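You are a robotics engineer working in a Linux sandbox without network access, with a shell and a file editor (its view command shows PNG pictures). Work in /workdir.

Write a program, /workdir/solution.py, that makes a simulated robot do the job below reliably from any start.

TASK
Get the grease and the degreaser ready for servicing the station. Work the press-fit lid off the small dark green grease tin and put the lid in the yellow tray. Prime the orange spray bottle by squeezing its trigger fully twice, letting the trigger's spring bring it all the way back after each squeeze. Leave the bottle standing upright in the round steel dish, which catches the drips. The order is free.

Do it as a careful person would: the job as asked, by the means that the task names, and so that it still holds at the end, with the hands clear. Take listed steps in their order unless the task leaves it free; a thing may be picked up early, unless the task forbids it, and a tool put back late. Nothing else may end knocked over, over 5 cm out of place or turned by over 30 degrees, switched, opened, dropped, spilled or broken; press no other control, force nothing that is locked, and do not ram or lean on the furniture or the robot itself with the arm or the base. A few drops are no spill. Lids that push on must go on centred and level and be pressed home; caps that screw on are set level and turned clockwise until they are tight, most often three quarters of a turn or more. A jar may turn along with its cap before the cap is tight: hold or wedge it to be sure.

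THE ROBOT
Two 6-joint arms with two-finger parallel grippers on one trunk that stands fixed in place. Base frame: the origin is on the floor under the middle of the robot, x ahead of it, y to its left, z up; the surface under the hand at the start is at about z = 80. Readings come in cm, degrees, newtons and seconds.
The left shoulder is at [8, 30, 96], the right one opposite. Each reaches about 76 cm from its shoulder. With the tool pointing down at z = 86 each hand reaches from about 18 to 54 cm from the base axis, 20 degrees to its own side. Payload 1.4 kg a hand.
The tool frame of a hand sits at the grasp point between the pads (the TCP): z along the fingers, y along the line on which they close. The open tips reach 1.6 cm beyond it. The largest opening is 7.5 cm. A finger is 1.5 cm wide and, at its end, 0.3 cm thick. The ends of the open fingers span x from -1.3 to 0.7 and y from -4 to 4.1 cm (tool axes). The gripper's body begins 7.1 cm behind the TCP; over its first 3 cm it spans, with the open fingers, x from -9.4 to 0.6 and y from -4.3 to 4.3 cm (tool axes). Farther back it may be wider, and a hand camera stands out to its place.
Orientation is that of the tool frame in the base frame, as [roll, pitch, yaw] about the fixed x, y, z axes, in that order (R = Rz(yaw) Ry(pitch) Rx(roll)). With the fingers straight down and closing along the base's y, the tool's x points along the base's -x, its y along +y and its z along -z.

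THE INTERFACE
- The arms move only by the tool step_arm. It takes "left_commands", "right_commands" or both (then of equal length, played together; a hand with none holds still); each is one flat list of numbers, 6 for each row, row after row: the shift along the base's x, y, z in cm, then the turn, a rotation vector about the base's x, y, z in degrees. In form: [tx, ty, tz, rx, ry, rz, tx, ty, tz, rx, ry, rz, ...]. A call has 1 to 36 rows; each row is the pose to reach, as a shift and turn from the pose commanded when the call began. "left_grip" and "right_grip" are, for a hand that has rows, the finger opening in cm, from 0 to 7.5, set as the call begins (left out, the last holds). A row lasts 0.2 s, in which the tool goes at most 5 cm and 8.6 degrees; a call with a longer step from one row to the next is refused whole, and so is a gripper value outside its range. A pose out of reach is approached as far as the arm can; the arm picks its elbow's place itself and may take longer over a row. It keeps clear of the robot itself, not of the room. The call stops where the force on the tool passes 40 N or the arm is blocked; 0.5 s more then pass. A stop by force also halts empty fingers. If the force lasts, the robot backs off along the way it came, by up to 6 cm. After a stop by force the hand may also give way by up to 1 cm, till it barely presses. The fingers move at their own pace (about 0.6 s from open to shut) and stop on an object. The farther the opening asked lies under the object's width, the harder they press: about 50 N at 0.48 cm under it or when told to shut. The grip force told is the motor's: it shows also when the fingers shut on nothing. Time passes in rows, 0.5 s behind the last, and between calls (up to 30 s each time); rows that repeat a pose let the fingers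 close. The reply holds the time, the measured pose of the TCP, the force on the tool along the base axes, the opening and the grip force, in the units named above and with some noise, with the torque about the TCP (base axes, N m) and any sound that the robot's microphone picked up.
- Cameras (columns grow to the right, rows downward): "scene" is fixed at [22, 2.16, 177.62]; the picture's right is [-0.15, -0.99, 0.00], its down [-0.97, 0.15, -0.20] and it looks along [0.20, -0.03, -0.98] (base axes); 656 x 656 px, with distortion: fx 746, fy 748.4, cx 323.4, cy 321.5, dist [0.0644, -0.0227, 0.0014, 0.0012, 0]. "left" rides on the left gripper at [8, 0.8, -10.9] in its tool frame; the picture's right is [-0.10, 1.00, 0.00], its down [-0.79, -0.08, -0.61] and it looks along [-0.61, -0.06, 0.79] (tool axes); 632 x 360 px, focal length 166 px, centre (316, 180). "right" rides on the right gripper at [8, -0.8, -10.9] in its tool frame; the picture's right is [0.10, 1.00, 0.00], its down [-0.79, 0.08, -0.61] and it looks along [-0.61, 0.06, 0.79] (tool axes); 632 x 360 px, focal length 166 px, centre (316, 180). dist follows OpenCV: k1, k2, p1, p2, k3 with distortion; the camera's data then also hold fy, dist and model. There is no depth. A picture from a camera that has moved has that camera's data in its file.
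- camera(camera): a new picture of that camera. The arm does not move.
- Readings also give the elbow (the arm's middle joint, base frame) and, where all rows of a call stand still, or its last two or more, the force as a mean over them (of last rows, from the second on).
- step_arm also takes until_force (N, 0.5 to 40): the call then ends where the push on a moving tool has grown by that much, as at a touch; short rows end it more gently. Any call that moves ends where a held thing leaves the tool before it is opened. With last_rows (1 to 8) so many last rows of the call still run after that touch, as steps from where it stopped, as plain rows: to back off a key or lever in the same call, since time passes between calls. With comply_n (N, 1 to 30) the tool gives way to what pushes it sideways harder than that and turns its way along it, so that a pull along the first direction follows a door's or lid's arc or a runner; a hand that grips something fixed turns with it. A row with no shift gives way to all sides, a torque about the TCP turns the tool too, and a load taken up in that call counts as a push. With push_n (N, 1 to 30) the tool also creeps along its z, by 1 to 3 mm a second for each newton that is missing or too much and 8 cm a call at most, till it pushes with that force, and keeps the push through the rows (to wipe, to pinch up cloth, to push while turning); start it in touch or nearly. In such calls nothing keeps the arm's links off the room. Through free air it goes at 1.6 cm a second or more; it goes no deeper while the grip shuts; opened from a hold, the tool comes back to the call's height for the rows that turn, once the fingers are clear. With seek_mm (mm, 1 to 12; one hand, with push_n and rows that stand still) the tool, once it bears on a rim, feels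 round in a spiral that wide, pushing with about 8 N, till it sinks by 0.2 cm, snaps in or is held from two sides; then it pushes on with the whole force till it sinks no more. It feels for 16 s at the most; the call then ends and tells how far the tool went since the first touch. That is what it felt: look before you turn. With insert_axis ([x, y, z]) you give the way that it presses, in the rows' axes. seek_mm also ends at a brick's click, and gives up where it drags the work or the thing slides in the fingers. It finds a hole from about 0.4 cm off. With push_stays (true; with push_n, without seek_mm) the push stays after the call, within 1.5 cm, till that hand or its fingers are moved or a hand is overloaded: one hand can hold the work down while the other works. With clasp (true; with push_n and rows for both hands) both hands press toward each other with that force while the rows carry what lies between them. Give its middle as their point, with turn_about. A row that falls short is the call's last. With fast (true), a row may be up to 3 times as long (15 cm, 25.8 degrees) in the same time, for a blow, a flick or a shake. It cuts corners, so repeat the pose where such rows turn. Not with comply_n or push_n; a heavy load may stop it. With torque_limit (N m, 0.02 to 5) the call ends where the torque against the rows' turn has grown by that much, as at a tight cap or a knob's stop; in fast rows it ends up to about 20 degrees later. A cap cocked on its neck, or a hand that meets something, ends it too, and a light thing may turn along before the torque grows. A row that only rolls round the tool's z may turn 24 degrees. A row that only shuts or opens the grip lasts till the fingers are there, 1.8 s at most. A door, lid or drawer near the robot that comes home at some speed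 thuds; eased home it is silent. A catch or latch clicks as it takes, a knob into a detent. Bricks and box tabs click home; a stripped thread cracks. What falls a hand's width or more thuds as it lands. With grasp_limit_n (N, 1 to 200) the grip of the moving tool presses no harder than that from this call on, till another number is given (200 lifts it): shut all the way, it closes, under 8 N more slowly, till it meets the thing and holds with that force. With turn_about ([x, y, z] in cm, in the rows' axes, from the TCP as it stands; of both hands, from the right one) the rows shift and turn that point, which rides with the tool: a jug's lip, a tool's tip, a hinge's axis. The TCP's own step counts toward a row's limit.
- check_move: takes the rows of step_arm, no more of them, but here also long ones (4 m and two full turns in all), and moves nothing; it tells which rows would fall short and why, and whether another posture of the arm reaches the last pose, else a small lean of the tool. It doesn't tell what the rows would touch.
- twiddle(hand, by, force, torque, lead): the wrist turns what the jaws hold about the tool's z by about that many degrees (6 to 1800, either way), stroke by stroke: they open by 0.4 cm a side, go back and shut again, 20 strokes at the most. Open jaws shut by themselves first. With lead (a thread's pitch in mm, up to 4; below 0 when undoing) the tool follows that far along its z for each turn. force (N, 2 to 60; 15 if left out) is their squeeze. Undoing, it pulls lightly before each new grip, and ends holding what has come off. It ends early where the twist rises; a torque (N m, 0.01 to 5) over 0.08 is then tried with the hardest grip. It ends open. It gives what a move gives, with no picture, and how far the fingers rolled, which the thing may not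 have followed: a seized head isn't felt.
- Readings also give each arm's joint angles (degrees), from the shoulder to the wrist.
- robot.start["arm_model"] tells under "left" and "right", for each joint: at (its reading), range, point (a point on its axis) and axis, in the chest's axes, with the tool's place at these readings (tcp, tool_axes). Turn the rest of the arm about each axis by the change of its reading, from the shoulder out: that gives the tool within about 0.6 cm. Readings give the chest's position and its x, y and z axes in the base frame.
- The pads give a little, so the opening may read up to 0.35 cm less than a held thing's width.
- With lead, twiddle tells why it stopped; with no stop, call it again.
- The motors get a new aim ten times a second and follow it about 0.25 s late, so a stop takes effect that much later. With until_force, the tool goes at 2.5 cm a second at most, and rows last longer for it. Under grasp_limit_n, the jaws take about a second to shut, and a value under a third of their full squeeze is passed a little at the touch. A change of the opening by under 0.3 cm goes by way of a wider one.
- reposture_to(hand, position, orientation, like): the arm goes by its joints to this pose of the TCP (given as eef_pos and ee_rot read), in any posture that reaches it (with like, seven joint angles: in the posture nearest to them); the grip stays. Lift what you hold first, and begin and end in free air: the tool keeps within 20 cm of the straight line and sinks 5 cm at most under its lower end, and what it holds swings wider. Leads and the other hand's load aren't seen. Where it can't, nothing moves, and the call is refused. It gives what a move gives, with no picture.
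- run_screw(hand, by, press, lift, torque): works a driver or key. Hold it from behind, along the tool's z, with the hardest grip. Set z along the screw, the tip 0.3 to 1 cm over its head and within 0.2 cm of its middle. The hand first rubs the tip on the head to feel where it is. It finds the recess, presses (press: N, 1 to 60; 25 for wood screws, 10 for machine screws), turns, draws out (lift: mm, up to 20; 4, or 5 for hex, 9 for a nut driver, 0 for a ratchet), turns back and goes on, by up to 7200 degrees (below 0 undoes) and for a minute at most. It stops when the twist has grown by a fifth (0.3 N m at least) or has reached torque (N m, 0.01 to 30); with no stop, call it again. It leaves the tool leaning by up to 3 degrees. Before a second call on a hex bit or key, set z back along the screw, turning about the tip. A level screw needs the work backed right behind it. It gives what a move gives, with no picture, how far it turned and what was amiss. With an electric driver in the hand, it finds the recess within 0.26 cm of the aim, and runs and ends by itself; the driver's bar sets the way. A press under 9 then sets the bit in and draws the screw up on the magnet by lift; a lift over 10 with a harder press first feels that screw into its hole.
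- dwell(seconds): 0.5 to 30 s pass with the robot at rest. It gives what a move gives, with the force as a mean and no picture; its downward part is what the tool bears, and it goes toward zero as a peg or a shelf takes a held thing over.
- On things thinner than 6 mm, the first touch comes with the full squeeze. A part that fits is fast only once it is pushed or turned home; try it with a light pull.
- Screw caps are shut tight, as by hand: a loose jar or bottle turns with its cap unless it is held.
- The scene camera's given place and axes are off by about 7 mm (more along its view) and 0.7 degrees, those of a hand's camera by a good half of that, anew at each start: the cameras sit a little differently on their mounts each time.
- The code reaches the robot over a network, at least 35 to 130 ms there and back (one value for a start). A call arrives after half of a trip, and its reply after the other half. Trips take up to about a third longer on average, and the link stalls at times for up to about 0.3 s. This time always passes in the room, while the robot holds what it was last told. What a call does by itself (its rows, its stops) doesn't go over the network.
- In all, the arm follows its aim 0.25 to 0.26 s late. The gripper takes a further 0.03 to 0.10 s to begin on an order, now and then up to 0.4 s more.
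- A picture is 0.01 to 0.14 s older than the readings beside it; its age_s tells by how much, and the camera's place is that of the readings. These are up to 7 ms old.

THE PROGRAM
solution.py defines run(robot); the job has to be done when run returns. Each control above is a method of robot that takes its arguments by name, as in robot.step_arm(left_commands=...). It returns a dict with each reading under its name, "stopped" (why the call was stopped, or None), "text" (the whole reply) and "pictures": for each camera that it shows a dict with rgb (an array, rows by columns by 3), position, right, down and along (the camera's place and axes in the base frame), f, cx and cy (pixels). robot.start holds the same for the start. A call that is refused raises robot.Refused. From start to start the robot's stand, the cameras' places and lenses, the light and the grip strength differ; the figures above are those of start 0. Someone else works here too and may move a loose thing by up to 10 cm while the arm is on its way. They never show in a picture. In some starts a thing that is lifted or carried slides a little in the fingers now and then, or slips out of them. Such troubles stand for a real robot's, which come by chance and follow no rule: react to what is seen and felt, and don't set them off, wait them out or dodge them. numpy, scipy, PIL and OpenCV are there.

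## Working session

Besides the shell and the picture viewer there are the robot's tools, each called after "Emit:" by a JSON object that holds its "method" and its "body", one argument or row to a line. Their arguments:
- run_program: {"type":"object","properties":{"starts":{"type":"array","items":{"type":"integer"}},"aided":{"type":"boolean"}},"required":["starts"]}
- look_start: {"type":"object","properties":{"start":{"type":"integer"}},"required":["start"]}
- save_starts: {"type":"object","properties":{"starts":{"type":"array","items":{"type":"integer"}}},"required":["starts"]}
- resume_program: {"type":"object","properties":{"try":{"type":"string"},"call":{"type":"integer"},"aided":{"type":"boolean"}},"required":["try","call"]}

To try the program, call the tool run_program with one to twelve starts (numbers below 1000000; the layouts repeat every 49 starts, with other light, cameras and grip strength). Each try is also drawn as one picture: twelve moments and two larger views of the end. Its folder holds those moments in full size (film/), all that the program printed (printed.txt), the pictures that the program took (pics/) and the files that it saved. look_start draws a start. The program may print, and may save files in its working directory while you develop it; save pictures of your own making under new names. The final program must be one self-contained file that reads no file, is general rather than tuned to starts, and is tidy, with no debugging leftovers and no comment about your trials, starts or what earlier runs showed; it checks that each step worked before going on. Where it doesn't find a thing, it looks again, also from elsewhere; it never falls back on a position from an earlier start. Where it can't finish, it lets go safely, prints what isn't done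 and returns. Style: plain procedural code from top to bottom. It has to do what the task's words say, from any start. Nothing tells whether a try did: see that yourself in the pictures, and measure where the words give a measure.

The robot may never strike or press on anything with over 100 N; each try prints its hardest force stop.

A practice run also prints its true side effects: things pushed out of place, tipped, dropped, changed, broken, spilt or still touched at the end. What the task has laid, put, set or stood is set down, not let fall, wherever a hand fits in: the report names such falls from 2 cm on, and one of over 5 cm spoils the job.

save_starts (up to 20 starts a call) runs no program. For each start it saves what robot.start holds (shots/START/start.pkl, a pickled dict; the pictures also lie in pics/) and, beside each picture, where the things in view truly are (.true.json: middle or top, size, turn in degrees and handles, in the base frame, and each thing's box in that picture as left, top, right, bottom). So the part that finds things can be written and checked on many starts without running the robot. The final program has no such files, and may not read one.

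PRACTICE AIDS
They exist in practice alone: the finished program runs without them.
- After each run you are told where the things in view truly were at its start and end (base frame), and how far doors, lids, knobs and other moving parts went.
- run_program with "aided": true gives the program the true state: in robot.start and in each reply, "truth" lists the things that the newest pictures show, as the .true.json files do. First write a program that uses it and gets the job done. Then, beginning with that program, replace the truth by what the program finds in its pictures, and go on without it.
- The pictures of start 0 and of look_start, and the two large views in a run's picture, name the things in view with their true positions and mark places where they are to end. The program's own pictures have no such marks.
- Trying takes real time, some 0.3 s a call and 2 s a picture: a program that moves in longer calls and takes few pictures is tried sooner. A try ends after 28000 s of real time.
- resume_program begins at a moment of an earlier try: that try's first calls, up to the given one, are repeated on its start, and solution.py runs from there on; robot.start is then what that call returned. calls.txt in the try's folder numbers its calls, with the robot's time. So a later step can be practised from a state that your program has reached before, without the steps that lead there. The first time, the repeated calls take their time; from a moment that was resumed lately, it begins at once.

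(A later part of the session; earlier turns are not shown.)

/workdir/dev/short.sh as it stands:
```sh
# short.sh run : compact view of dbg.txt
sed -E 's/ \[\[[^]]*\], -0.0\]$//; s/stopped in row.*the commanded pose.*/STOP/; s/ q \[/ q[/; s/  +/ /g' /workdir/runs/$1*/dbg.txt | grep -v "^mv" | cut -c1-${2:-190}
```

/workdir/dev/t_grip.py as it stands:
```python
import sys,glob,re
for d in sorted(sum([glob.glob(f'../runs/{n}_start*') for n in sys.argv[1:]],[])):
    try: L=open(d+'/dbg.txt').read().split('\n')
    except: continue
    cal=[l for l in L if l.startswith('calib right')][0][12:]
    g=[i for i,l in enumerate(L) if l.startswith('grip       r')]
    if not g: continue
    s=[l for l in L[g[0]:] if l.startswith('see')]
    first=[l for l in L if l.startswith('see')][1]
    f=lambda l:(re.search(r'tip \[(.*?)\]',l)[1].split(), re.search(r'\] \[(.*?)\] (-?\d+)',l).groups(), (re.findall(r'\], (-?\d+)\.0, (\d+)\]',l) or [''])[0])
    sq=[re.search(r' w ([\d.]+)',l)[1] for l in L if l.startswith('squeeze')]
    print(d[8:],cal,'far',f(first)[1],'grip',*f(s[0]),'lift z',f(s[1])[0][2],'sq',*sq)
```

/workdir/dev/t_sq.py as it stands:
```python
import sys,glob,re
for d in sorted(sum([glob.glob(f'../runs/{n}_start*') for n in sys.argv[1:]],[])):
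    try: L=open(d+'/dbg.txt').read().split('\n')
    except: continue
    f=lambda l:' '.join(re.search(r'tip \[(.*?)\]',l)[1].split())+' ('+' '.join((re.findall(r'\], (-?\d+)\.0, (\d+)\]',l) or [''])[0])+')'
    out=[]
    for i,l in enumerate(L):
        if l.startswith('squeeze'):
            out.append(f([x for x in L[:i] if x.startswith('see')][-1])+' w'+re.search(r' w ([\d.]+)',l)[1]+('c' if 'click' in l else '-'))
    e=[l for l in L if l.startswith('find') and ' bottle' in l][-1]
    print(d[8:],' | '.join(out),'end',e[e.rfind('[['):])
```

Emit:
{"method": "run_program", "body": {
  "starts": [108,109,110,111,112,113,114,115,116,117]
}}

```text
start 108: the program ran to its end; ended at 286 s after 236 calls; force stops 0; side effects: none; picture: runs/043_start108/film.png
truly, at the start (base frame, cm): grease tin middle [53.2, 14.0, 82.5], turned -90.0 degrees; degreaser bottle trigger middle [50.2, 3.9, 98.0], turned to -0.0 degrees (shut 0.0, open 20.0); degreaser bottle middle [50.2, 0.8, 91.2], turned -90.0 degrees; parts dish top [53.0, -16.0, 81.4], turned -90.0 degrees; reject tray middle [51.0, 28.0, 80.6], turned -90.0 degrees; steel parts dish middle [53.0, -16.0, 82.1], turned -90.0 degrees; grease tin lid middle [53.2, 14.0, 84.8], turned -90.0 degrees; spare end cap middle [71.5, 28.7, 80.7], turned -90.0 degrees; spare end cap middle [71.5, 33.7, 80.7], turned -90.0 degrees; wide-bore cylinder body middle [71.6, 40.5, 81.5], turned 82.0 degrees; wide-bore cylinder body middle [71.4, 45.4, 81.5], turned -136.0 degrees; upper coils middle [76.2, 27.5, 81.7], slid to 0.0 (shut 0.0, open 0.8); coil spring middle [76.2, 27.5, 80.9], turned 76.0 degrees; upper coils middle [76.5, 32.5, 81.7], slid to 0.0 (shut 0.0, open 0.8); upper coils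 middle [76.7, 30.0, 81.7], slid to 0.0 (shut 0.0, open 0.8); coil spring middle [76.5, 32.5, 80.9], turned -12.0 degrees
truly, at the end (base frame, cm): grease tin middle [53.3, 13.9, 82.5], turned -91.0 degrees; degreaser bottle trigger middle [52.3, -12.9, 99.4], turned to -0.0 degrees (shut 0.0, open 20.0); degreaser bottle middle [53.3, -15.8, 92.6], turned -71.0 degrees; grease tin lid middle [50.9, 28.4, 80.8], turned -61.0 degrees; reject tray middle [51.1, 28.5, 80.6], turned -90.0 degrees; steel parts dish middle [53.0, -16.0, 82.1], turned -90.0 degrees; spare end cap middle [71.5, 33.7, 80.7], turned -90.0 degrees; wide-bore cylinder body middle [71.6, 40.5, 81.5], turned 82.0 degrees; spare end cap middle [71.5, 28.7, 80.7], turned -90.0 degrees
truly, parts that move: degreaser bottle trigger turns from 0 (shut) to 20 (open) degrees: -0 at the start, -0 to 20 on the way, -0 at the end; upper coils slides from 0 (shut) to 8 (open) mm: 0 at the start, 0 to 0 on the way, 0 at the end; spring feeder slide slides from 0 (shut) to 66 (open) mm: 0 at the start, 0 to 0 on the way, 0 at the end
t 279.6 # 78 The job is done.

start 109: the program ran to its end; ended at 294 s after 226 calls; force stops 0; side effects: none; picture: runs/043_start109/film.png
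truly, at the start (base frame, cm): grease tin middle [53.2, 9.0, 82.5], turned -90.0 degrees; degreaser bottle trigger middle [50.2, -1.1, 98.0], turned to -0.0 degrees (shut 0.0, open 20.0); degreaser bottle middle [50.2, -4.2, 91.2], turned -90.0 degrees; parts dish top [53.0, -21.0, 81.4], turned -90.0 degrees; reject tray middle [51.0, 23.0, 80.6], turned -90.0 degrees; steel parts dish middle [53.0, -21.0, 82.1], turned -90.0 degrees; grease tin lid middle [53.2, 9.0, 84.8], turned -90.0 degrees; spare end cap middle [71.5, 28.7, 80.7], turned -90.0 degrees; wide-bore cylinder body middle [71.6, 35.5, 81.5], turned 82.0 degrees; spare end cap middle [71.5, 23.7, 80.7], turned -90.0 degrees; wide-bore cylinder body middle [71.4, 40.4, 81.5], turned -136.0 degrees; wide-bore cylinder body middle [71.5, 45.7, 81.5], turned 46.0 degrees; upper coils middle [76.5, 29.9, 81.7], slid to 0.0 (shut 0.0, open 0.8); upper coils middle [76.5, 27.5, 81.7], slid to 0.0 (shut 0.0, open 0.8); coil spring middle [76.5, 29.9, 80.9], turned 153.0 degrees; coil spring middle [76.5, 27.5, 80.9], turned -12.0 degrees
truly, at the end (base frame, cm): grease tin middle [53.2, 8.9, 82.5], turned -91.0 degrees; degreaser bottle trigger middle [53.4, -17.3, 99.4], turned to -0.0 degrees (shut 0.0, open 20.0); degreaser bottle middle [53.4, -20.4, 92.6], turned -91.0 degrees; steel parts dish middle [53.0, -21.0, 82.1], turned -90.0 degrees; grease tin lid middle [51.3, 23.3, 80.8], turned -57.0 degrees; reject tray middle [51.0, 23.0, 80.6], turned -90.0 degrees; wide-bore cylinder body middle [71.6, 35.5, 81.5], turned 82.0 degrees; wide-bore cylinder body middle [71.4, 40.4, 81.5], turned -136.0 degrees; spare end cap middle [71.5, 28.7, 80.7], turned -90.0 degrees
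truly, parts that move: degreaser bottle trigger turns from 0 (shut) to 20 (open) degrees: -0 at the start, -0 to 20 on the way, -0 at the end; upper coils slides from 0 (shut) to 8 (open) mm: 0 at the start, 0 to 0 on the way, 0 at the end; spring feeder slide slides from 0 (shut) to 66 (open) mm: 0 at the start, 0 to 0 on the way, 0 at the end
t 287.1 # 74 The job is done.

start 110: the program ran to its end; ended at 313 s after 255 calls; force stops 0; side effects: none; picture: runs/043_start110/film.png
truly, at the start (base frame, cm): grease tin middle [48.2, 9.0, 82.5], turned -90.0 degrees; degreaser bottle trigger middle [45.2, -1.1, 98.0], turned to -0.0 degrees (shut 0.0, open 20.0); degreaser bottle middle [45.2, -4.2, 91.2], turned -90.0 degrees; parts dish top [48.0, -21.0, 81.4], turned -90.0 degrees; reject tray middle [46.0, 23.0, 80.6], turned -90.0 degrees; steel parts dish middle [48.0, -21.0, 82.1], turned -90.0 degrees; grease tin lid middle [48.2, 9.0, 84.8], turned -90.0 degrees; spare end cap middle [66.5, 28.7, 80.7], turned -90.0 degrees; wide-bore cylinder body middle [66.6, 35.5, 81.5], turned 82.0 degrees; spare end cap middle [66.5, 23.7, 80.7], turned -90.0 degrees; wide-bore cylinder body middle [66.4, 40.4, 81.5], turned -136.0 degrees; upper coils middle [71.5, 29.9, 81.7], slid to 0.0 (shut 0.0, open 0.8); upper coils middle [71.5, 27.5, 81.7], slid to 0.0 (shut 0.0, open 0.8); coil spring middle [71.5, 29.9, 80.9], turned 153.0 degrees; coil spring middle [71.5, 27.5, 80.9], turned -12.0 degrees; narrow-bore cylinder body middle [71.6, 35.3, 81.5], turned -42.0 degrees
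truly, at the end (base frame, cm): grease tin middle [48.4, 8.9, 82.5], turned -94.0 degrees; degreaser bottle trigger middle [48.1, -16.1, 99.4], turned to -0.0 degrees (shut 0.0, open 20.0); degreaser bottle middle [48.3, -19.2, 92.6], turned -87.0 degrees; parts dish top [48.0, -21.0, 81.4], turned -90.0 degrees; steel parts dish middle [48.0, -21.0, 82.1], turned -90.0 degrees; grease tin lid middle [47.0, 23.5, 80.8], turned -62.0 degrees; reject tray middle [46.1, 23.4, 80.6], turned -90.0 degrees; wide-bore cylinder body middle [66.6, 35.5, 81.5], turned 82.0 degrees; wide-bore cylinder body middle [66.4, 40.4, 81.5], turned -136.0 degrees; spare end cap middle [66.5, 28.7, 80.7], turned -90.0 degrees; spare end cap middle [66.5, 23.7, 80.7], turned -90.0 degrees; upper coils middle [71.5, 29.9, 81.7], slid to 0.0 (shut 0.0, open 0.8); narrow-bore cylinder body middle [71.6, 35.3, 81.5], turned -42.0 degrees; upper coils middle [71.5, 27.5, 81.7], slid to 0.0 (shut 0.0, open 0.8); coil spring middle [71.5, 29.9, 80.9], turned 153.0 degrees; narrow-bore cylinder body middle [71.5, 40.6, 81.5], turned 164.0 degrees
truly, parts that move: degreaser bottle trigger turns from 0 (shut) to 20 (open) degrees: -0 at the start, -0 to 20 on the way, -0 at the end; upper coils slides from 0 (shut) to 8 (open) mm: 0 at the start, 0 to 0 on the way, 0 at the end; spring feeder slide slides from 0 (shut) to 66 (open) mm: 0 at the start, 0 to 0 on the way, 0 at the end
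t 306.2 # 83 The job is done.

start 111: the program ran to its end; ended at 300 s after 237 calls; force stops 0; side effects: none; picture: runs/043_start111/film.png
truly, at the start (base frame, cm): grease tin middle [53.2, 4.0, 82.5], turned -90.0 degrees; degreaser bottle trigger middle [50.2, -6.1, 98.0], turned to -0.0 degrees (shut 0.0, open 20.0); degreaser bottle middle [50.2, -9.2, 91.2], turned -90.0 degrees; parts dish top [53.0, -26.0, 81.4], turned -90.0 degrees; steel parts dish middle [53.0, -26.0, 82.1], turned -90.0 degrees; reject tray middle [51.0, 18.0, 80.6], turned -90.0 degrees; grease tin lid middle [53.2, 4.0, 84.8], turned -90.0 degrees; wide-bore cylinder body middle [71.6, 30.5, 81.5], turned 82.0 degrees; wide-bore cylinder body middle [71.4, 35.4, 81.5], turned -136.0 degrees; spare end cap middle [71.5, 23.7, 80.7], turned -90.0 degrees; wide-bore cylinder body middle [71.5, 40.7, 81.5], turned 46.0 degrees; spare end cap middle [71.5, 18.7, 80.7], turned -90.0 degrees; wide-bore cylinder body middle [71.5, 45.3, 81.5], turned -99.0 degrees; narrow-bore cylinder body middle [76.6, 30.3, 81.5], turned -42.0 degrees; upper coils middle [76.5, 24.9, 81.7], slid to 0.0 (shut 0.0, open 0.8); narrow-bore cylinder body middle [76.5, 35.6, 81.5], turned 164.0 degrees
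truly, at the end (base frame, cm): grease tin middle [53.3, 3.9, 82.5], turned -91.0 degrees; degreaser bottle trigger middle [52.8, -21.4, 99.4], turned to -0.0 degrees (shut 0.0, open 20.0); degreaser bottle middle [52.8, -24.4, 92.6], turned -90.0 degrees; steel parts dish middle [53.0, -26.0, 82.1], turned -90.0 degrees; grease tin lid middle [51.0, 18.2, 80.8], turned -64.0 degrees; reject tray middle [51.0, 18.0, 80.6], turned -90.0 degrees; wide-bore cylinder body middle [71.4, 35.4, 81.5], turned -136.0 degrees
truly, parts that move: degreaser bottle trigger turns from 0 (shut) to 20 (open) degrees: -0 at the start, -0 to 20 on the way, -0 at the end; upper coils slides from 0 (shut) to 8 (open) mm: 0 at the start, 0 to 0 on the way, 0 at the end; spring feeder slide slides from 0 (shut) to 66 (open) mm: 0 at the start, 0 to 0 on the way, 0 at the end
t 293.1 # 75 The job is done.

start 112: the program ran to its end; ended at 298 s after 254 calls; force stops 0; side effects: none; picture: runs/043_start112/film.png
truly, at the start (base frame, cm): grease tin middle [48.2, 4.0, 82.5], turned -90.0 degrees; degreaser bottle trigger middle [45.2, -6.1, 98.0], turned to -0.0 degrees (shut 0.0, open 20.0); degreaser bottle middle [45.2, -9.2, 91.2], turned -90.0 degrees; parts dish top [48.0, -26.0, 81.4], turned -90.0 degrees; steel parts dish middle [48.0, -26.0, 82.1], turned -90.0 degrees; reject tray middle [46.0, 18.0, 80.6], turned -90.0 degrees; wide-bore cylinder body middle [66.6, 30.5, 81.5], turned 82.0 degrees; grease tin lid middle [48.2, 4.0, 84.8], turned -90.0 degrees; wide-bore cylinder body middle [66.4, 35.4, 81.5], turned -136.0 degrees; spare end cap middle [66.5, 23.7, 80.7], turned -90.0 degrees; wide-bore cylinder body middle [66.5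, 40.7, 81.5], turned 46.0 degrees; spare end cap middle [66.5, 18.7, 80.7], turned -90.0 degrees; wide-bore cylinder body middle [66.5, 45.3, 81.5], turned -99.0 degrees; tray of empty bodies middle [71.5, 38.0, 80.6], turned -90.0 degrees; tray of spare parts middle [71.5, 21.2, 80.6], turned -90.0 degrees; narrow-bore cylinder body middle [71.7, 40.5, 81.5], turned -116.0 degrees
truly, at the end (base frame, cm): grease tin middle [48.4, 4.1, 82.5], turned -92.0 degrees; degreaser bottle trigger middle [47.8, -22.4, 99.4], turned to -0.0 degrees (shut 0.0, open 20.0); degreaser bottle middle [48.3, -25.4, 92.6], turned -80.0 degrees; steel parts dish middle [48.0, -26.0, 82.1], turned -90.0 degrees; grease tin lid middle [46.3, 17.9, 80.8], turned -66.0 degrees; reject tray middle [45.8, 17.4, 80.6], turned -90.0 degrees; wide-bore cylinder body middle [66.4, 35.4, 81.5], turned -136.0 degrees; wide-bore cylinder body middle [66.6, 30.5, 81.5], turned 82.0 degrees; wide-bore cylinder body middle [66.5, 40.7, 81.5], turned 46.0 degrees; wide-bore cylinder body middle [66.5, 45.3, 81.5], turned -99.0 degrees; spare end cap middle [66.5, 23.7, 80.7], turned -90.0 degrees; spare end cap middle [66.5, 18.7, 80.7], turned -90.0 degrees; narrow-bore cylinder body middle [71.5, 35.6, 81.5], turned 164.0 degrees; narrow-bore cylinder body middle [71.6, 30.3, 81.5], turned -42.0 degrees; narrow-bore cylinder body middle [71.7, 40.5, 81.5], turned -116.0 degrees; tray of empty bodies middle [71.5, 38.0, 80.6], turned -90.0 degrees
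truly, parts that move: degreaser bottle trigger turns from 0 (shut) to 20 (open) degrees: -0 at the start, -0 to 20 on the way, -0 at the end; spring feeder slide slides from 0 (shut) to 66 (open) mm: 0 at the start, 0 to 0 on the way, 0 at the end; upper coils slides from 0 (shut) to 8 (open) mm: 0 at the start, 0 to 0 on the way, 0 at the end
t 290.3 # 80 The job is done.

start 113: the program ran to its end; ended at 294 s after 240 calls; force stops 0; side effects: none; picture: runs/043_start113/film.png
truly, at the start (base frame, cm): grease tin middle [58.2, 9.0, 82.5], turned -90.0 degrees; degreaser bottle trigger middle [55.2, -1.1, 98.0], turned to -0.0 degrees (shut 0.0, open 20.0); degreaser bottle middle [55.2, -4.2, 91.2], turned -90.0 degrees; parts dish top [58.0, -21.0, 81.4], turned -90.0 degrees; reject tray middle [56.0, 23.0, 80.6], turned -90.0 degrees; steel parts dish middle [58.0, -21.0, 82.1], turned -90.0 degrees; grease tin lid middle [58.2, 9.0, 84.8], turned -90.0 degrees; spare end cap middle [76.5, 28.7, 80.7], turned -90.0 degrees; wide-bore cylinder body middle [76.6, 35.5, 81.5], turned 82.0 degrees; spare end cap middle [76.5, 23.7, 80.7], turned -90.0 degrees; wide-bore cylinder body middle [76.4, 40.4, 81.5], turned -136.0 degrees; wide-bore cylinder body middle [76.5, 45.7, 81.5], turned 46.0 degrees; upper coils middle [81.5, 29.9, 81.7], slid to 0.0 (shut 0.0, open 0.8); upper coils middle [81.5, 27.5, 81.7], slid to 0.0 (shut 0.0, open 0.8); coil spring middle [81.5, 29.9, 80.9], turned 153.0 degrees; coil spring middle [81.5, 27.5, 80.9], turned -12.0 degrees
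truly, at the end (base frame, cm): grease tin middle [58.3, 9.0, 82.5], turned -90.0 degrees; degreaser bottle trigger middle [58.0, -17.3, 99.4], turned to -0.0 degrees (shut 0.0, open 20.0); degreaser bottle middle [58.0, -20.4, 92.6], turned -89.0 degrees; parts dish top [58.0, -21.0, 81.4], turned -90.0 degrees; reject tray middle [55.9, 22.6, 80.6], turned -90.0 degrees; grease tin lid middle [56.6, 22.8, 80.8], turned -59.0 degrees; steel parts dish middle [58.0, -21.0, 82.1], turned -90.0 degrees
truly, parts that move: degreaser bottle trigger turns from 0 (shut) to 20 (open) degrees: -0 at the start, -0 to 20 on the way, -0 at the end; upper coils slides from 0 (shut) to 8 (open) mm: 0 at the start, 0 to 0 on the way, 0 at the end; spring feeder slide slides from 0 (shut) to 66 (open) mm: 0 at the start, 0 to 0 on the way, 0 at the end
t 287.7 # 76 The job is done.

start 114: the program ran to its end; ended at 301 s after 238 calls; force stops 0; side effects: none; picture: runs/043_start114/film.png
truly, at the start (base frame, cm): grease tin middle [53.2, 14.0, 82.5], turned -90.0 degrees; degreaser bottle trigger middle [50.2, 3.9, 98.0], turned to -0.0 degrees (shut 0.0, open 20.0); degreaser bottle middle [50.2, 0.8, 91.2], turned -90.0 degrees; parts dish top [53.0, -16.0, 81.4], turned -90.0 degrees; reject tray middle [51.0, 28.0, 80.6], turned -90.0 degrees; steel parts dish middle [53.0, -16.0, 82.1], turned -90.0 degrees; grease tin lid middle [53.2, 14.0, 84.8], turned -90.0 degrees; spare end cap middle [71.5, 28.7, 80.7], turned -90.0 degrees; spare end cap middle [71.5, 33.7, 80.7], turned -90.0 degrees; wide-bore cylinder body middle [71.6, 40.5, 81.5], turned 82.0 degrees; wide-bore cylinder body middle [71.4, 45.4, 81.5], turned -136.0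 degrees; upper coils middle [76.2, 27.5, 81.7], slid to 0.0 (shut 0.0, open 0.8); coil spring middle [76.2, 27.5, 80.9], turned 76.0 degrees; upper coils middle [76.5, 32.5, 81.7], slid to 0.0 (shut 0.0, open 0.8); upper coils middle [76.7, 30.0, 81.7], slid to 0.0 (shut 0.0, open 0.8); coil spring middle [76.5, 32.5, 80.9], turned -12.0 degrees
truly, at the end (base frame, cm): grease tin middle [53.3, 14.0, 82.5], turned -90.0 degrees; degreaser bottle trigger middle [52.9, -12.0, 99.4], turned to -0.0 degrees (shut 0.0, open 20.0); degreaser bottle middle [52.9, -15.0, 92.6], turned -91.0 degrees; parts dish top [53.0, -16.0, 81.4], turned -90.0 degrees; reject tray middle [51.0, 28.0, 80.6], turned -90.0 degrees; grease tin lid middle [52.4, 28.3, 80.8], turned -59.0 degrees; steel parts dish middle [53.0, -16.0, 82.1], turned -90.0 degrees; spare end cap middle [71.5, 33.7, 80.7], turned -90.0 degrees; spare end cap middle [71.5, 28.7, 80.7], turned -90.0 degrees; wide-bore cylinder body middle [71.6, 40.5, 81.5], turned 82.0 degrees
truly, parts that move: degreaser bottle trigger turns from 0 (shut) to 20 (open) degrees: -0 at the start, -0 to 20 on the way, -0 at the end; upper coils slides from 0 (shut) to 8 (open) mm: 0 at the start, 0 to 0 on the way, 0 at the end; spring feeder slide slides from 0 (shut) to 66 (open) mm: 0 at the start, 0 to 0 on the way, 0 at the end
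t 294.2 # 76 The job is done.

start 115: the program ran to its end; ended at 312 s after 258 calls; force stops 0; side effects: none; picture: runs/043_start115/film.png
truly, at the start (base frame, cm): grease tin middle [53.2, 9.0, 82.5], turned -90.0 degrees; degreaser bottle trigger middle [50.2, -1.1, 98.0], turned to -0.0 degrees (shut 0.0, open 20.0); degreaser bottle middle [50.2, -4.2, 91.2], turned -90.0 degrees; parts dish top [53.0, -21.0, 81.4], turned -90.0 degrees; reject tray middle [51.0, 23.0, 80.6], turned -90.0 degrees; steel parts dish middle [53.0, -21.0, 82.1], turned -90.0 degrees; grease tin lid middle [53.2, 9.0, 84.8], turned -90.0 degrees; spare end cap middle [71.5, 28.7, 80.7], turned -90.0 degrees; wide-bore cylinder body middle [71.6, 35.5, 81.5], turned 82.0 degrees; spare end cap middle [71.5, 23.7, 80.7], turned -90.0 degrees; wide-bore cylinder body middle [71.4, 40.4, 81.5], turned -136.0 degrees; wide-bore cylinder body middle [71.5, 45.7, 81.5], turned 46.0 degrees; upper coils middle [76.5, 27.5, 81.7], slid to 0.0 (shut 0.0, open 0.8); coil spring middle [76.5, 29.9, 80.9], turned 153.0 degrees; coil spring middle [76.5, 27.5, 80.9], turned -12.0 degrees; upper coils middle [76.2, 22.5, 81.7], slid to 0.0 (shut 0.0, open 0.8)
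truly, at the end (base frame, cm): grease tin middle [53.5, 8.9, 82.5], turned -91.0 degrees; degreaser bottle trigger middle [51.8, -17.5, 99.4], turned to -0.0 degrees (shut 0.0, open 20.0); degreaser bottle middle [52.8, -20.4, 92.6], turned -70.0 degrees; reject tray middle [51.0, 23.0, 80.6], turned -90.0 degrees; grease tin lid middle [52.4, 22.6, 80.8], turned -62.0 degrees; steel parts dish middle [53.0, -21.0, 82.1], turned -90.0 degrees; wide-bore cylinder body middle [71.6, 35.5, 81.5], turned 82.0 degrees; wide-bore cylinder body middle [71.4, 40.4, 81.5], turned -136.0 degrees; spare end cap middle [71.5, 28.7, 80.7], turned -90.0 degrees
truly, parts that move: degreaser bottle trigger turns from 0 (shut) to 20 (open) degrees: -0 at the start, -0 to 20 on the way, -0 at the end; upper coils slides from 0 (shut) to 8 (open) mm: 0 at the start, 0 to 0 on the way, 0 at the end; spring feeder slide slides from 0 (shut) to 66 (open) mm: 0 at the start, 0 to 0 on the way, 0 at the end
t 305.8 # 84 The job is done.

start 116: the program ran to its end; ended at 470 s after 383 calls; force stops 0; side effects: none; picture: runs/043_start116/film.png
truly, at the start (base frame, cm): grease tin middle [48.2, 9.0, 82.5], turned -90.0 degrees; degreaser bottle trigger middle [45.2, -1.1, 98.0], turned to -0.0 degrees (shut 0.0, open 20.0); degreaser bottle middle [45.2, -4.2, 91.2], turned -90.0 degrees; parts dish top [48.0, -21.0, 81.4], turned -90.0 degrees; reject tray middle [46.0, 23.0, 80.6], turned -90.0 degrees; steel parts dish middle [48.0, -21.0, 82.1], turned -90.0 degrees; grease tin lid middle [48.2, 9.0, 84.8], turned -90.0 degrees; spare end cap middle [66.5, 28.7, 80.7], turned -90.0 degrees; wide-bore cylinder body middle [66.6, 35.5, 81.5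], turned 82.0 degrees; spare end cap middle [66.5, 23.7, 80.7], turned -90.0 degrees; wide-bore cylinder body middle [66.4, 40.4, 81.5], turned -136.0 degrees; upper coils middle [71.5, 29.9, 81.7], slid to 0.0 (shut 0.0, open 0.8); upper coils middle [71.5, 27.5, 81.7], slid to 0.0 (shut 0.0, open 0.8); coil spring middle [71.5, 29.9, 80.9], turned 153.0 degrees; coil spring middle [71.5, 27.5, 80.9], turned -12.0 degrees; upper coils middle [71.2, 22.5, 81.7], slid to 0.0 (shut 0.0, open 0.8)
truly, at the end (base frame, cm): grease tin middle [48.4, 8.9, 82.5], turned -91.0 degrees; degreaser bottle trigger middle [44.1, -16.6, 99.4], turned to -0.0 degrees (shut 0.0, open 20.0); degreaser bottle middle [45.2, -19.4, 92.6], turned -69.0 degrees; parts dish top [48.0, -21.0, 81.4], turned -90.0 degrees; steel parts dish middle [48.0, -21.0, 82.1], turned -90.0 degrees; grease tin lid middle [46.4, 23.3, 80.8], turned -63.0 degrees; reject tray middle [46.0, 23.0, 80.6], turned -90.0 degrees; wide-bore cylinder body middle [66.6, 35.5, 81.5], turned 82.0 degrees; wide-bore cylinder body middle [66.4, 40.4, 81.5], turned -136.0 degrees; spare end cap middle [66.5, 28.7, 80.7], turned -90.0 degrees; spare end cap middle [66.5, 23.7, 80.7], turned -90.0 degrees; wide-bore cylinder body middle [66.5, 45.7, 81.5], turned 46.0 degrees; upper coils middle [71.5, 29.9, 81.7], slid to 0.0 (shut 0.0, open 0.8); narrow-bore cylinder body middle [71.6, 35.3, 81.5], turned -42.0 degrees; upper coils middle [71.5, 27.5, 81.7], slid to 0.0 (shut 0.0, open 0.8); coil spring middle [71.5, 29.9, 80.9], turned 153.0 degrees
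truly, parts that move: degreaser bottle trigger turns from 0 (shut) to 20 (open) degrees: -0 at the start, -0 to 20 on the way, -0 at the end; upper coils slides from 0 (shut) to 8 (open) mm: 0 at the start, 0 to 0 on the way, 0 at the end; spring feeder slide slides from 0 (shut) to 66 (open) mm: 0 at the start, 0 to 0 on the way, 0 at the end
t 271.1 # 71 Starting a step anew: the tin slipped out of the left hand
t 272.2 # 72 While letting go: stopped in row 1 (left hand): the held thing left the tool; the commanded pose is now the measured one
t 462.9 # 120 The job is done.

start 117: the program ran to its end; ended at 305 s after 246 calls; force stops 0; side effects: none; picture: runs/043_start117/film.png
truly, at the start (base frame, cm): grease tin middle [53.2, 4.0, 82.5], turned -90.0 degrees; degreaser bottle trigger middle [50.2, -6.1, 98.0], turned to -0.0 degrees (shut 0.0, open 20.0); degreaser bottle middle [50.2, -9.2, 91.2], turned -90.0 degrees; parts dish top [53.0, -26.0, 81.4], turned -90.0 degrees; steel parts dish middle [53.0, -26.0, 82.1], turned -90.0 degrees; reject tray middle [51.0, 18.0, 80.6], turned -90.0 degrees; grease tin lid middle [53.2, 4.0, 84.8], turned -90.0 degrees; wide-bore cylinder body middle [71.6, 30.5, 81.5], turned 82.0 degrees; wide-bore cylinder body middle [71.4, 35.4, 81.5], turned -136.0 degrees; spare end cap middle [71.5, 23.7, 80.7], turned -90.0 degrees; wide-bore cylinder body middle [71.5, 40.7, 81.5], turned 46.0 degrees; spare end cap middle [71.5, 18.7, 80.7], turned -90.0 degrees; wide-bore cylinder body middle [71.5, 45.3, 81.5], turned -99.0 degrees; narrow-bore cylinder body middle [76.6, 30.3, 81.5], turned -42.0 degrees; upper coils middle [76.5, 24.9, 81.7], slid to 0.0 (shut 0.0, open 0.8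); coil spring middle [76.5, 24.9, 80.9], turned 153.0 degrees
truly, at the end (base frame, cm): grease tin middle [53.3, 3.9, 82.5], turned -91.0 degrees; degreaser bottle trigger middle [51.2, -22.2, 99.4], turned to -0.0 degrees (shut 0.0, open 20.0); degreaser bottle middle [52.1, -25.1, 92.6], turned -72.0 degrees; steel parts dish middle [53.0, -26.0, 82.1], turned -90.0 degrees; grease tin lid middle [49.9, 17.2, 80.8], turned -63.0 degrees; reject tray middle [51.0, 18.0, 80.6], turned -90.0 degrees; wide-bore cylinder body middle [71.4, 35.4, 81.5], turned -136.0 degrees; wide-bore cylinder body middle [71.6, 30.5, 81.5], turned 82.0 degrees
truly, parts that move: degreaser bottle trigger turns from 0 (shut) to 20 (open) degrees: -0 at the start, -0 to 20 on the way, -0 at the end; upper coils slides from 0 (shut) to 8 (open) mm: 0 at the start, 0 to 0 on the way, 0 at the end; spring feeder slide slides from 0 (shut) to 66 (open) mm: 0 at the start, 0 to 0 on the way, 0 at the end
t 298.0 # 79 The job is done.
```

```bash
cd /workdir/dev; cp ../solution.py sol_043.py; python3 t_grip.py 043 | sed -E "s/[',]//g; s/ +/ /g"; python3 t_sq.py 043; sh short.sh 043_start116 170 | sed -n 3,95p
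```

```text
043_start108 [ 0.53 -0.08 -0.51] 0.94 far (3.35 1.6 100) grip [-0.07 -0.49 14.56] (7.67 3.42 109) lift z 14.59 sq 4.6 4.85
043_start109 [ 0.58 0.4 -0.2 ] 0.96 far (-1.98 -3.21 94) grip [-0.03 -0.84 14.69] (-0.19 -2.71 96) lift z 14.65 sq 4.59 4.65
043_start110 [ 0.48 0.01 -0.84] 0.94 far (-0.56 -2.94 103) grip [0.09 -0.64 14.73] ( 0.21 -2.32 96) lift z 14.66 sq 4.87 4.7
043_start111 [-0.47 -0.02 0.25] 0.98 far ( 1.02 -2.54 99) grip [0.04 -1. 14.5] ( 1.38 -2.68 93) lift z 14.44 sq 4.81 4.69
043_start112 [ 0.31 -0.2 -0.19] 0.88 far ( 2.66 -3.17 91) grip [0.03 -0.83 14.54] ( 4.22 -2.9 94) lift z 14.5 sq 4.81 4.7
043_start113 [ 0.32 -0.59 -0.46] 0.98 far ( 2.01 -2.9 105) grip [-0.08 -0.91 14.67] ( 2.99 -2.5 97) lift z 14.63 sq 4.75 4.66
043_start114 [-0.4 -0.3 0.5] 0.95 far (-1.63 -0.51 95) grip [0.01 -0.89 14.85] (-0.24 0.07 95) lift z 14.84 sq 4.77 4.87
043_start115 [ 0.43 0.16 -0.48] 0.94 far (1.43 1.21 112) grip [0.33 -0.82 14.84] (7.44 1.37 93) lift z 14.78 sq 4.83 5.15
043_start116 [ 0.63 -0.06 -0.15] 0.96 far (-3.23 -6.21 101) grip [-0.11 -0.67 14.71] (-0.71 -3.44 110) lift z 14.7 sq 4.8 4.98
043_start117 [ 0.63 0.04 -0.39] 0.99 far (2.6 2.84 93) grip [-0.11 -0.72 14.48] (4.47 3.41 100) lift z 17.2 sq 4.62 4.92
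043_start108 1.61 -0.91 14.92 () w4.6c | 1.6 -0.86 14.76 () w4.85c end  
043_start109 1.49 -0.88 14.71 () w4.59c | 1.58 -0.81 14.85 () w4.65c end  
043_start110 1.77 -0.87 14.94 () w4.87c | 1.59 -0.69 14.78 () w4.7c end  
043_start111 1.84 -0.86 15.03 () w4.81c | 1.89 -1.09 14.64 () w4.69c end  
043_start112 1.45 -0.97 14.98 () w4.81c | 1.5 -0.52 14.73 () w4.7c end  
043_start113 1.68 -0.8 14.76 () w4.75c | 1.49 -0.88 14.7 () w4.66c end  
043_start114 1.61 -0.53 14.92 () w4.77c | 1.82 -0.45 14.92 () w4.87c end  
043_start115 1.47 -0.89 14.86 () w4.83c | 0.98 -1.31 14.67 () w5.15c end  
043_start116 1.56 -0.95 15. () w4.8c | 1.74 -1.16 14.84 () w4.98c end  
043_start117 1.51 -0.91 14.55 () w4.62c | 1.78 -0.8 15.1 () w4.92c end  
find#0 dish 0.73 [ 48.75 -21. 80. ] 0.0 
find#1 bottle 0.90 [45.79 -5.04 80. ] 90 
find#2 bottle 0.91 [45.8 -5.02 80. ] 90 
see#3 t 10.6 r bottle [44.34 -2.2 82.17] [-1.85 -7. ] 102 | 0.83 d 3.8 tip [ 0.52 8.06 14.32] w 4.2 
see#4 t 16.8 r bottle [44.68 -2.65 82.57] [-3.23 -6.21] 101 | 0.84 d 0.7 tip [ 0.28 2.97 14.59] w 4.2 
see#5 t 22.1 r bottle [44.58 -2.58 82.51] [-2.9 -5.97] 100 | 0.77 d 0.1 tip [-0.03 1.43 14.83] w 4.2 
see#6 t 25.8 r bottle [44.57 -2.91 82.39] [-2.33 -5.25] 109 | 0.71 d 0.4 tip [ 0.32 0.24 14.9 ] w 4.2 
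see#7 t 30.6 r bottle [44.58 -2.69 82.57] [-2.72 -5.67] 98 | 0.66 d 0.3 tip [-0.36 0.13 14.45] w 4.2 
see#8 t 35.1 r bottle [44.51 -2.69 82.48] [-2.13 -5.57] 98 | 0.71 d 0.1 tip [ 0.22 0.24 14.85] w 4.2 
see#9 t 39.9 r bottle [44.27 -2.89 82.39] [-0.1 -5.56] 89 | 0.67 d 0.3 tip [ 0.54 -0.6 14.7 ] w 4.2 
grip r t 43.6 p [43.39, -4.17, 97.18] F [-2.4, -2.6, 0.9] w 3.22 32.3 q[46, 12, 143, -63, 125, 6] 
see#10 t 43.6 r bottle [44.47 -3.1 82.43] [-0.71 -3.44] 110 | 0.66 d 0.5 tip [-0.11 -0.67 14.71] w 3.22 
see#11 t 49.2 r bottle [44.3 -2.64 88.05] [-2.17 -5.48] 99 | 0.64 d 0.4 tip [ 0.08 -0.74 14.7 ] w 3.22 
note r t 52.2 p [42.41, -4.66, 100.3] F [-0.8, 0.8, -2.1] w 3.22 32.8 q[47, 1, 138, -41, 125, 7] STOP
see#12 t 52.2 r bottle [42.56 -4.53 85.45] [2.62 0.03] 100 | 0.70 d 0.1 tip [ 0.04 -0.75 14.7 ] w 3.22 
see#13 t 55.5 r bottle [44.25 -2.93 87.83] [-1.97 -4.44] 95 | 0.64 d 0.2 tip [ 0.16 -0.92 14.73] w 3.22 
see#14 t 58.6 r bottle [44.62 -2.43 89.19] [-1.24 -4.95] 103 | 0.68 d 0.2 tip [ 0.01 -0.58 14.65] w 3.22 
watch 0.62 0.51 [ 48.75 -21. 80. ] 
see#16 t 64.8 r bottle [ 47.02 -17.8 89.64] [ 0.69 -11.76] 91 | 0.70 d 0.4 tip [ 0.06 -0.45 14.79] w 3.09 
note r t 68.7 p [44.75, -21.27, 99.74] F [-0.7, 0.1, -2.2] w 3.09 32.5 q[12, -14, 152, -39, 90, 6] STOP
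see#17 t 68.7 r bottle [ 44.22 -19.79 84.98] [ 6.91 -4.58] 98 | 0.68 d 0.2 tip [-0. -0.3 14.72] w 3.09 
see#18 t 72.0 r bottle [ 47.29 -19.46 88.13] [-0.7 -5.52] 92 | 0.70 d 0.2 tip [ 0.03 -0.36 14.76] w 3.09 
note r t 75.3 p [45.09, -21.41, 99.19] F [-0.5, 0.4, -0.9] w 3.09 32.2 q[12, -12, 152, -42, 92, 6] STOP
see#19 t 75.3 r bottle [ 44.69 -20.11 84.32] [ 5.61 -4.2 ] 93 | 0.67 d 0.2 tip [ 0.07 -0.51 14.8 ] w 3.09 
watch 0.45 0.28 [ 48.75 -21.25 80. ] 
note r t 79.7 p [46.3, -21.07, 98.95] F [-0.6, 0.0, 0.1] w 3.09 32.7 q[13, -2, 156, -64, 92, 5] STOP
see#21 t 79.7 r bottle [ 48.2 -19.49 84.22] [-3.15 -5.31] 97 | 0.69 d 0.2 tip [ 0.04 -0.5 14.8 ] w 3.09 
see#22 t 83.4 r bottle [ 47.85 -19.39 83.97] [-1.23 -5.15] 92 | 0.68 d 0.6 tip [ 0.09 -0.56 14.84] w 3.09 
see#23 t 87.0 r bottle [ 47.97 -19.58 83.97] [-3.53 -2.87] 90 | 0.64 d 0.2 tip [-0.03 -0.74 13.24] w 3.94 
see#24 t 89.8 r bottle [ 48.18 -19.44 84.1 ] [-5.26 -3.21] 92 | 0.60 d 0.3 tip [ 0.02 -0.74 13.22] w 3.79 
see#25 t 92.6 r bottle [ 48.57 -19.47 84.22] [-8.1 -3. ] 104 | 0.53 d 0.4 tip [-0.11 -0.77 13.19] w 3.77 
see#26 t 95.8 r bottle [ 47.88 -19.62 84.16] [-5.34 -2.19] 104 | 0.57 d 0.7 tip [-0.12 -0.65 13.17] w 3.77 
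see#27 t 98.6 r bottle [ 47.24 -19.63 84.15] [-3.68 -1.79] 104 | 0.55 d 0.6 tip [-0.12 -0.71 13.17] w 3.77 
see#28 t 102.8 r bottle [ 46.13 -19.86 84.15] [ 5.5 -1.24] 104 | 0.70 d 1.1 tip [ 0.45 -0.15 15.74] w 4.15 
see#29 t 105.9 r bottle [ 45.93 -20.52 84.14] [6.41 0.6 ] 114 | 0.65 d 0.7 tip [ 0.36 -0.27 15.86] w 4.15 
see#30 t 108.9 r bottle [ 45.54 -20.79 84.14] [8.42 1.08] 120 | 0.65 d 0.5 tip [ 0.28 -0.14 15.75] w 4.15 
see#31 t 111.9 r bottle [ 46.24 -20.77 83.87] [2.07 0.13] 118 | 0.61 d 0.8 tip [-0.36 -0.88 15.26] w 4.17 
see#32 t 114.9 r bottle [ 45.76 -21. 83.97] [4.44 0.93] 124 | 0.58 d 0.5 tip [-0.36 -0.7 14.68] w 4.17 
find#33 dish 0.55 [ 48.75 -21. 80. ] 0.0 
find#34 bottle 0.73 [ 47.02 -22.09 81.4 ] 107 
find#35 dish 0.55 [ 48.75 -21. 80. ] 0.0 
find#36 bottle 0.73 [ 47.02 -22.09 81.4 ] 107 
note r t 131.0 p [34.58, -27.94, 97.81] F [-2.8, -1.8, 2.6] w 7.48 0.0 q[-4, -51, 175, -30, 76, -1] ['right hand out of reach, approached as far as the arm can: row 3 (ro
find#37 bottle 0.73 [ 46.83 -21.91 81.4 ] 107 
see#38 t 131.0 r bottle [ 46.55 -20.87 85.37] [-5.42 -1.53] 120 | 0.72 d 4.1 tip [-1.04 11.16 13.43] w 7.48 
see#39 t 138.4 r bottle [ 45.74 -20.96 84.16] [-3.61 -1.2 ] 113 | 0.78 d 1.5 tip [ 1.17 2.92 15.84] w 7.48 
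see#40 t 141.9 r bottle [ 45.6 -20.89 84.18] [-3.13 -0.99] 114 | 0.78 d 0.2 tip [ 1.9 3.13 14.92] w 7.48 
see#41 t 145.6 r bottle [ 45.59 -20.8 84.23] [-2.36 -1.03] 117 | 0.77 d 0.1 tip [ 1.81 1.72 14.69] w 7.48 
see#42 t 149.6 r bottle [ 45.58 -20.78 84.04] [-2.3 -1.18] 116 | 0.75 d 0.2 tip [ 1.51 0.17 15.11] w 7.48 
see#43 t 153.2 r bottle [ 45.56 -20.89 83.94] [-2.23 -1.22] 116 | 0.70 d 0.2 tip [ 1.56 -0.95 15. ] w 7.47 
note r t 158.5 p [43.92, -20.61, 98.83] F [-2.8, -0.1, 0.9] w 4.8 32.2 q[7, -3, 162, -72, 74, 0] ['heard: click', 'stops so far: 4']
squeeze r t 158.5 p [43.92, -20.61, 98.83] F [-2.8, -0.1, 0.9] w 4.8 32.2 q[7, -3, 162, -72, 74, 0] ['heard: click', 'stops so far: 4']
see#44 t 158.5 r bottle [ 45.72 -20.01 84.07] [-3.15 -3.43] 110 | 0.74 d 0.8 tip [ 0.71 -0.77 14.82] w 4.8 
see#45 t 164.9 r bottle [ 45.36 -20. 84. ] [-2.66 -1.32] 115 | 0.68 d 0.9 tip [ 0.98 -0.95 14.71] w 7.48 
see#46 t 168.1 r bottle [ 45.36 -19.85 84. ] [-2.93 -1.75] 114 | 0.69 d 0.1 tip [ 1.37 -1.11 14.74] w 7.48 
see#47 t 171.1 r bottle [ 45.31 -19.9 83.95] [-2.72 -1.78] 115 | 0.70 d 0.1 tip [ 1.74 -1.16 14.84] w 7.48 
note r t 177.5 p [43.52, -19.46, 98.82] F [0.0, -0.7, -0.1] w 4.98 30.5 q[10, -4, 162, -70, 77, 0] ['heard: click', 'stops so far: 4']
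squeeze r t 177.5 p [43.52, -19.46, 98.82] F [0.0, -0.7, -0.1] w 4.98 30.5 q[10, -4, 162, -70, 77, 0] ['heard: click', 'stops so far: 4']
see#48 t 177.5 r bottle [ 44.96 -19.15 84.05] [-2.47 -3.05] 110 | 0.72 d 0.8 tip [ 0.82 -1. 14.79] w 4.98 
see#49 t 184.4 r bottle [ 44.81 -19.25 83.97] [-2.05 -1.42] 117 | 0.70 d 0.8 tip [ 1.23 -1.07 14.9 ] w 7.51 
see#50 t 187.3 r bottle [ 44.76 -19.29 83.97] [-1.93 -1.34] 118 | 0.71 d 0.1 tip [ 1.46 -1.19 14.91] w 7.51 
note r t 194.5 p [36.84, -21.25, 98.4] F [4.2, 1.2, -1.5] w 7.51 0.0 q[8, -26, 175, -62, 74, 1] ['right hand out of reach, approached as far as the arm can: row 3 (row 3:
note r t 195.3 p [36.77, -21.37, 98.85] F [4.2, 1.8, -1.4] w 7.51 0.1 q[7, -27, 175, -61, 74, 0] ['right hand out of reach, approached as far as the arm can: row 1 (row 1
find#51 open tin 0.28 [50.38 26.82 80. ] 0 
find#52 tray 0.99 [46.54 23.23 80. ] 0 
find#53 dish 0.57 [ 48.75 -21. 80. ] 0.0 
find#54 tin 0.65 [ 68.25 -39.35 80. ] 0 0.58 [68.37 0.88 80. ] 0 1.00 [48.87 9.18 80. ] 0 
see#55 t 202.3 l tin [48.69 8.4 79.73] [ 0.23 -0.78] -37 | 0.93 d 0.8 tip [-3.11 1.01 11.5 ] w 7.48 
see#56 t 205.0 l tin [48.58 8.41 79.77] [ 0.37 -0.82] -37 | 0.93 d 0.1 tip [-1.68 0.07 8.15] w 7.48 
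see#57 t 207.2 l tin [48.51 8.39 79.82] [ 0.41 -0.94] -37 | 0.92 d 0.1 tip [-0.73 -0.06 5.76] w 7.48 
see#58 t 209.2 l tin [48.43 8.42 79.87] [ 0.6 -1.13] -37 | 0.86 d 0.1 tip [0.03 0. 3.92] w 7.48 
grip l t 213.1 p [48.33, 8.53, 85.31] F [-3.4, 2.3, 0.5] w 4.61 31.4 q[27, 41, 78, 42, 88, -9] ['stops so far: 4']
see#59 t 213.1 l tin [48.45 8.48 79.89] [ 0.5 -1.31] -36 | 0.87 d 0.1 tip [0.32 0.04 3.92] w 4.61 
see#60 t 220.1 l tin [48.49 8.38 84.24] [ 7.48 28.18] -30 | 0.85 d 0.1 tip [0.25 0.04 3.97] w 4.61 
see#61 t 223.8 r tin [47.72 11.7 87.39] [ 4.04 26.62] -30 | 0.80 d 4.6 tip [ 2.06 -7.77 -2.45] w 7.51 
see#62 t 228.1 r tin [47.5 11.31 86.92] [ 4.63 25.79] -30 | 0.72 d 0.7 tip [ 0.07 -3.66 1.71] w 7.51 
see#63 t 231.3 r tin [47.59 10.98 87.15] [ 4.77 26.2 ] -30 | 0.74 d 0.4 tip [-0.26 -3.73 0.67] w 7.51 
see#64 t 234.7 r tin [47.14 10.84 87.02] [ 4.93 26.06] -30 | 0.70 d 0.5 tip [ 0.33 -1.23 1.3 ] w 7.51 
see#65 t 239.3 r tin [47.28 10.94 87.2 ] [ 4.66 26.08] -30 | 0.68 d 0.2 tip [-0.12 -1.53 0.93] w 7.51 
see#66 t 243.1 r tin [47.03 10.7 86.89] [ 4.94 26.08] -30 | 0.72 d 0.5 tip [0.06 0.72 1.7 ] w 7.51 
see#67 t 248.0 r tin [47.1 10.68 87.05] [ 5.17 26.37] -30 | 0.73 d 0.2 tip [-0.16 0.64 0.98] w 7.51 
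see#68 t 251.9 r tin [47.12 10.7 87.07] [ 4.98 26.18] -30 | 0.77 d 0.0 tip [-0.06 0.47 1.22] w 7.51 
grip r t 255.9 p [46.63, 10.36, 88.53] F [0.6, 0.5, 0.0] w 4.33 36.8 q[42, 36, 109, -34, 77, -16] ['stops so far: 4']
see#69 t 255.9 r tin [47.05 10.64 87.08] [ 5.42 25.98] -30 | 0.86 d 0.1 tip [0.01 0.54 1.27] w 4.33 
see#70 t 255.9 l tin [48.47 8.48 84.38] [ 7.15 28.03] -30 | 0.80 d 0.0 tip [0.28 0.05 3.95] w 4.61 
 gap 0.05 [1.5, -2.0, -4.7] 4.57 4.32
 gap 0.13 [2.0, -3.0, -2.9] 4.57 4.32
 gap 0.20 [-0.9, -2.9, -4.5] 4.57 4.32
 gap 0.21 [1.6, -2.2, -5.4] 4.57 4.32
Starting a step anew: the tin slipped out of the left hand
 l t 271.1 p [49.65, 13.59, 93.16] F [1.1, 0.1, -1.3] w 0.0 41.8 q[9, 35, 76, 48, 52, -11] ['stops so far: 4']
 r t 271.1 p [46.71, 10.95, 89.98] F [1.0, 1.2, 0.3] w 4.32 53.1 q[43, 34, 105, -27, 78, -16] ['stops so far: 4']
('degreaser bottle', '') ('grease tin', '') ('grease tin lid', '')
```

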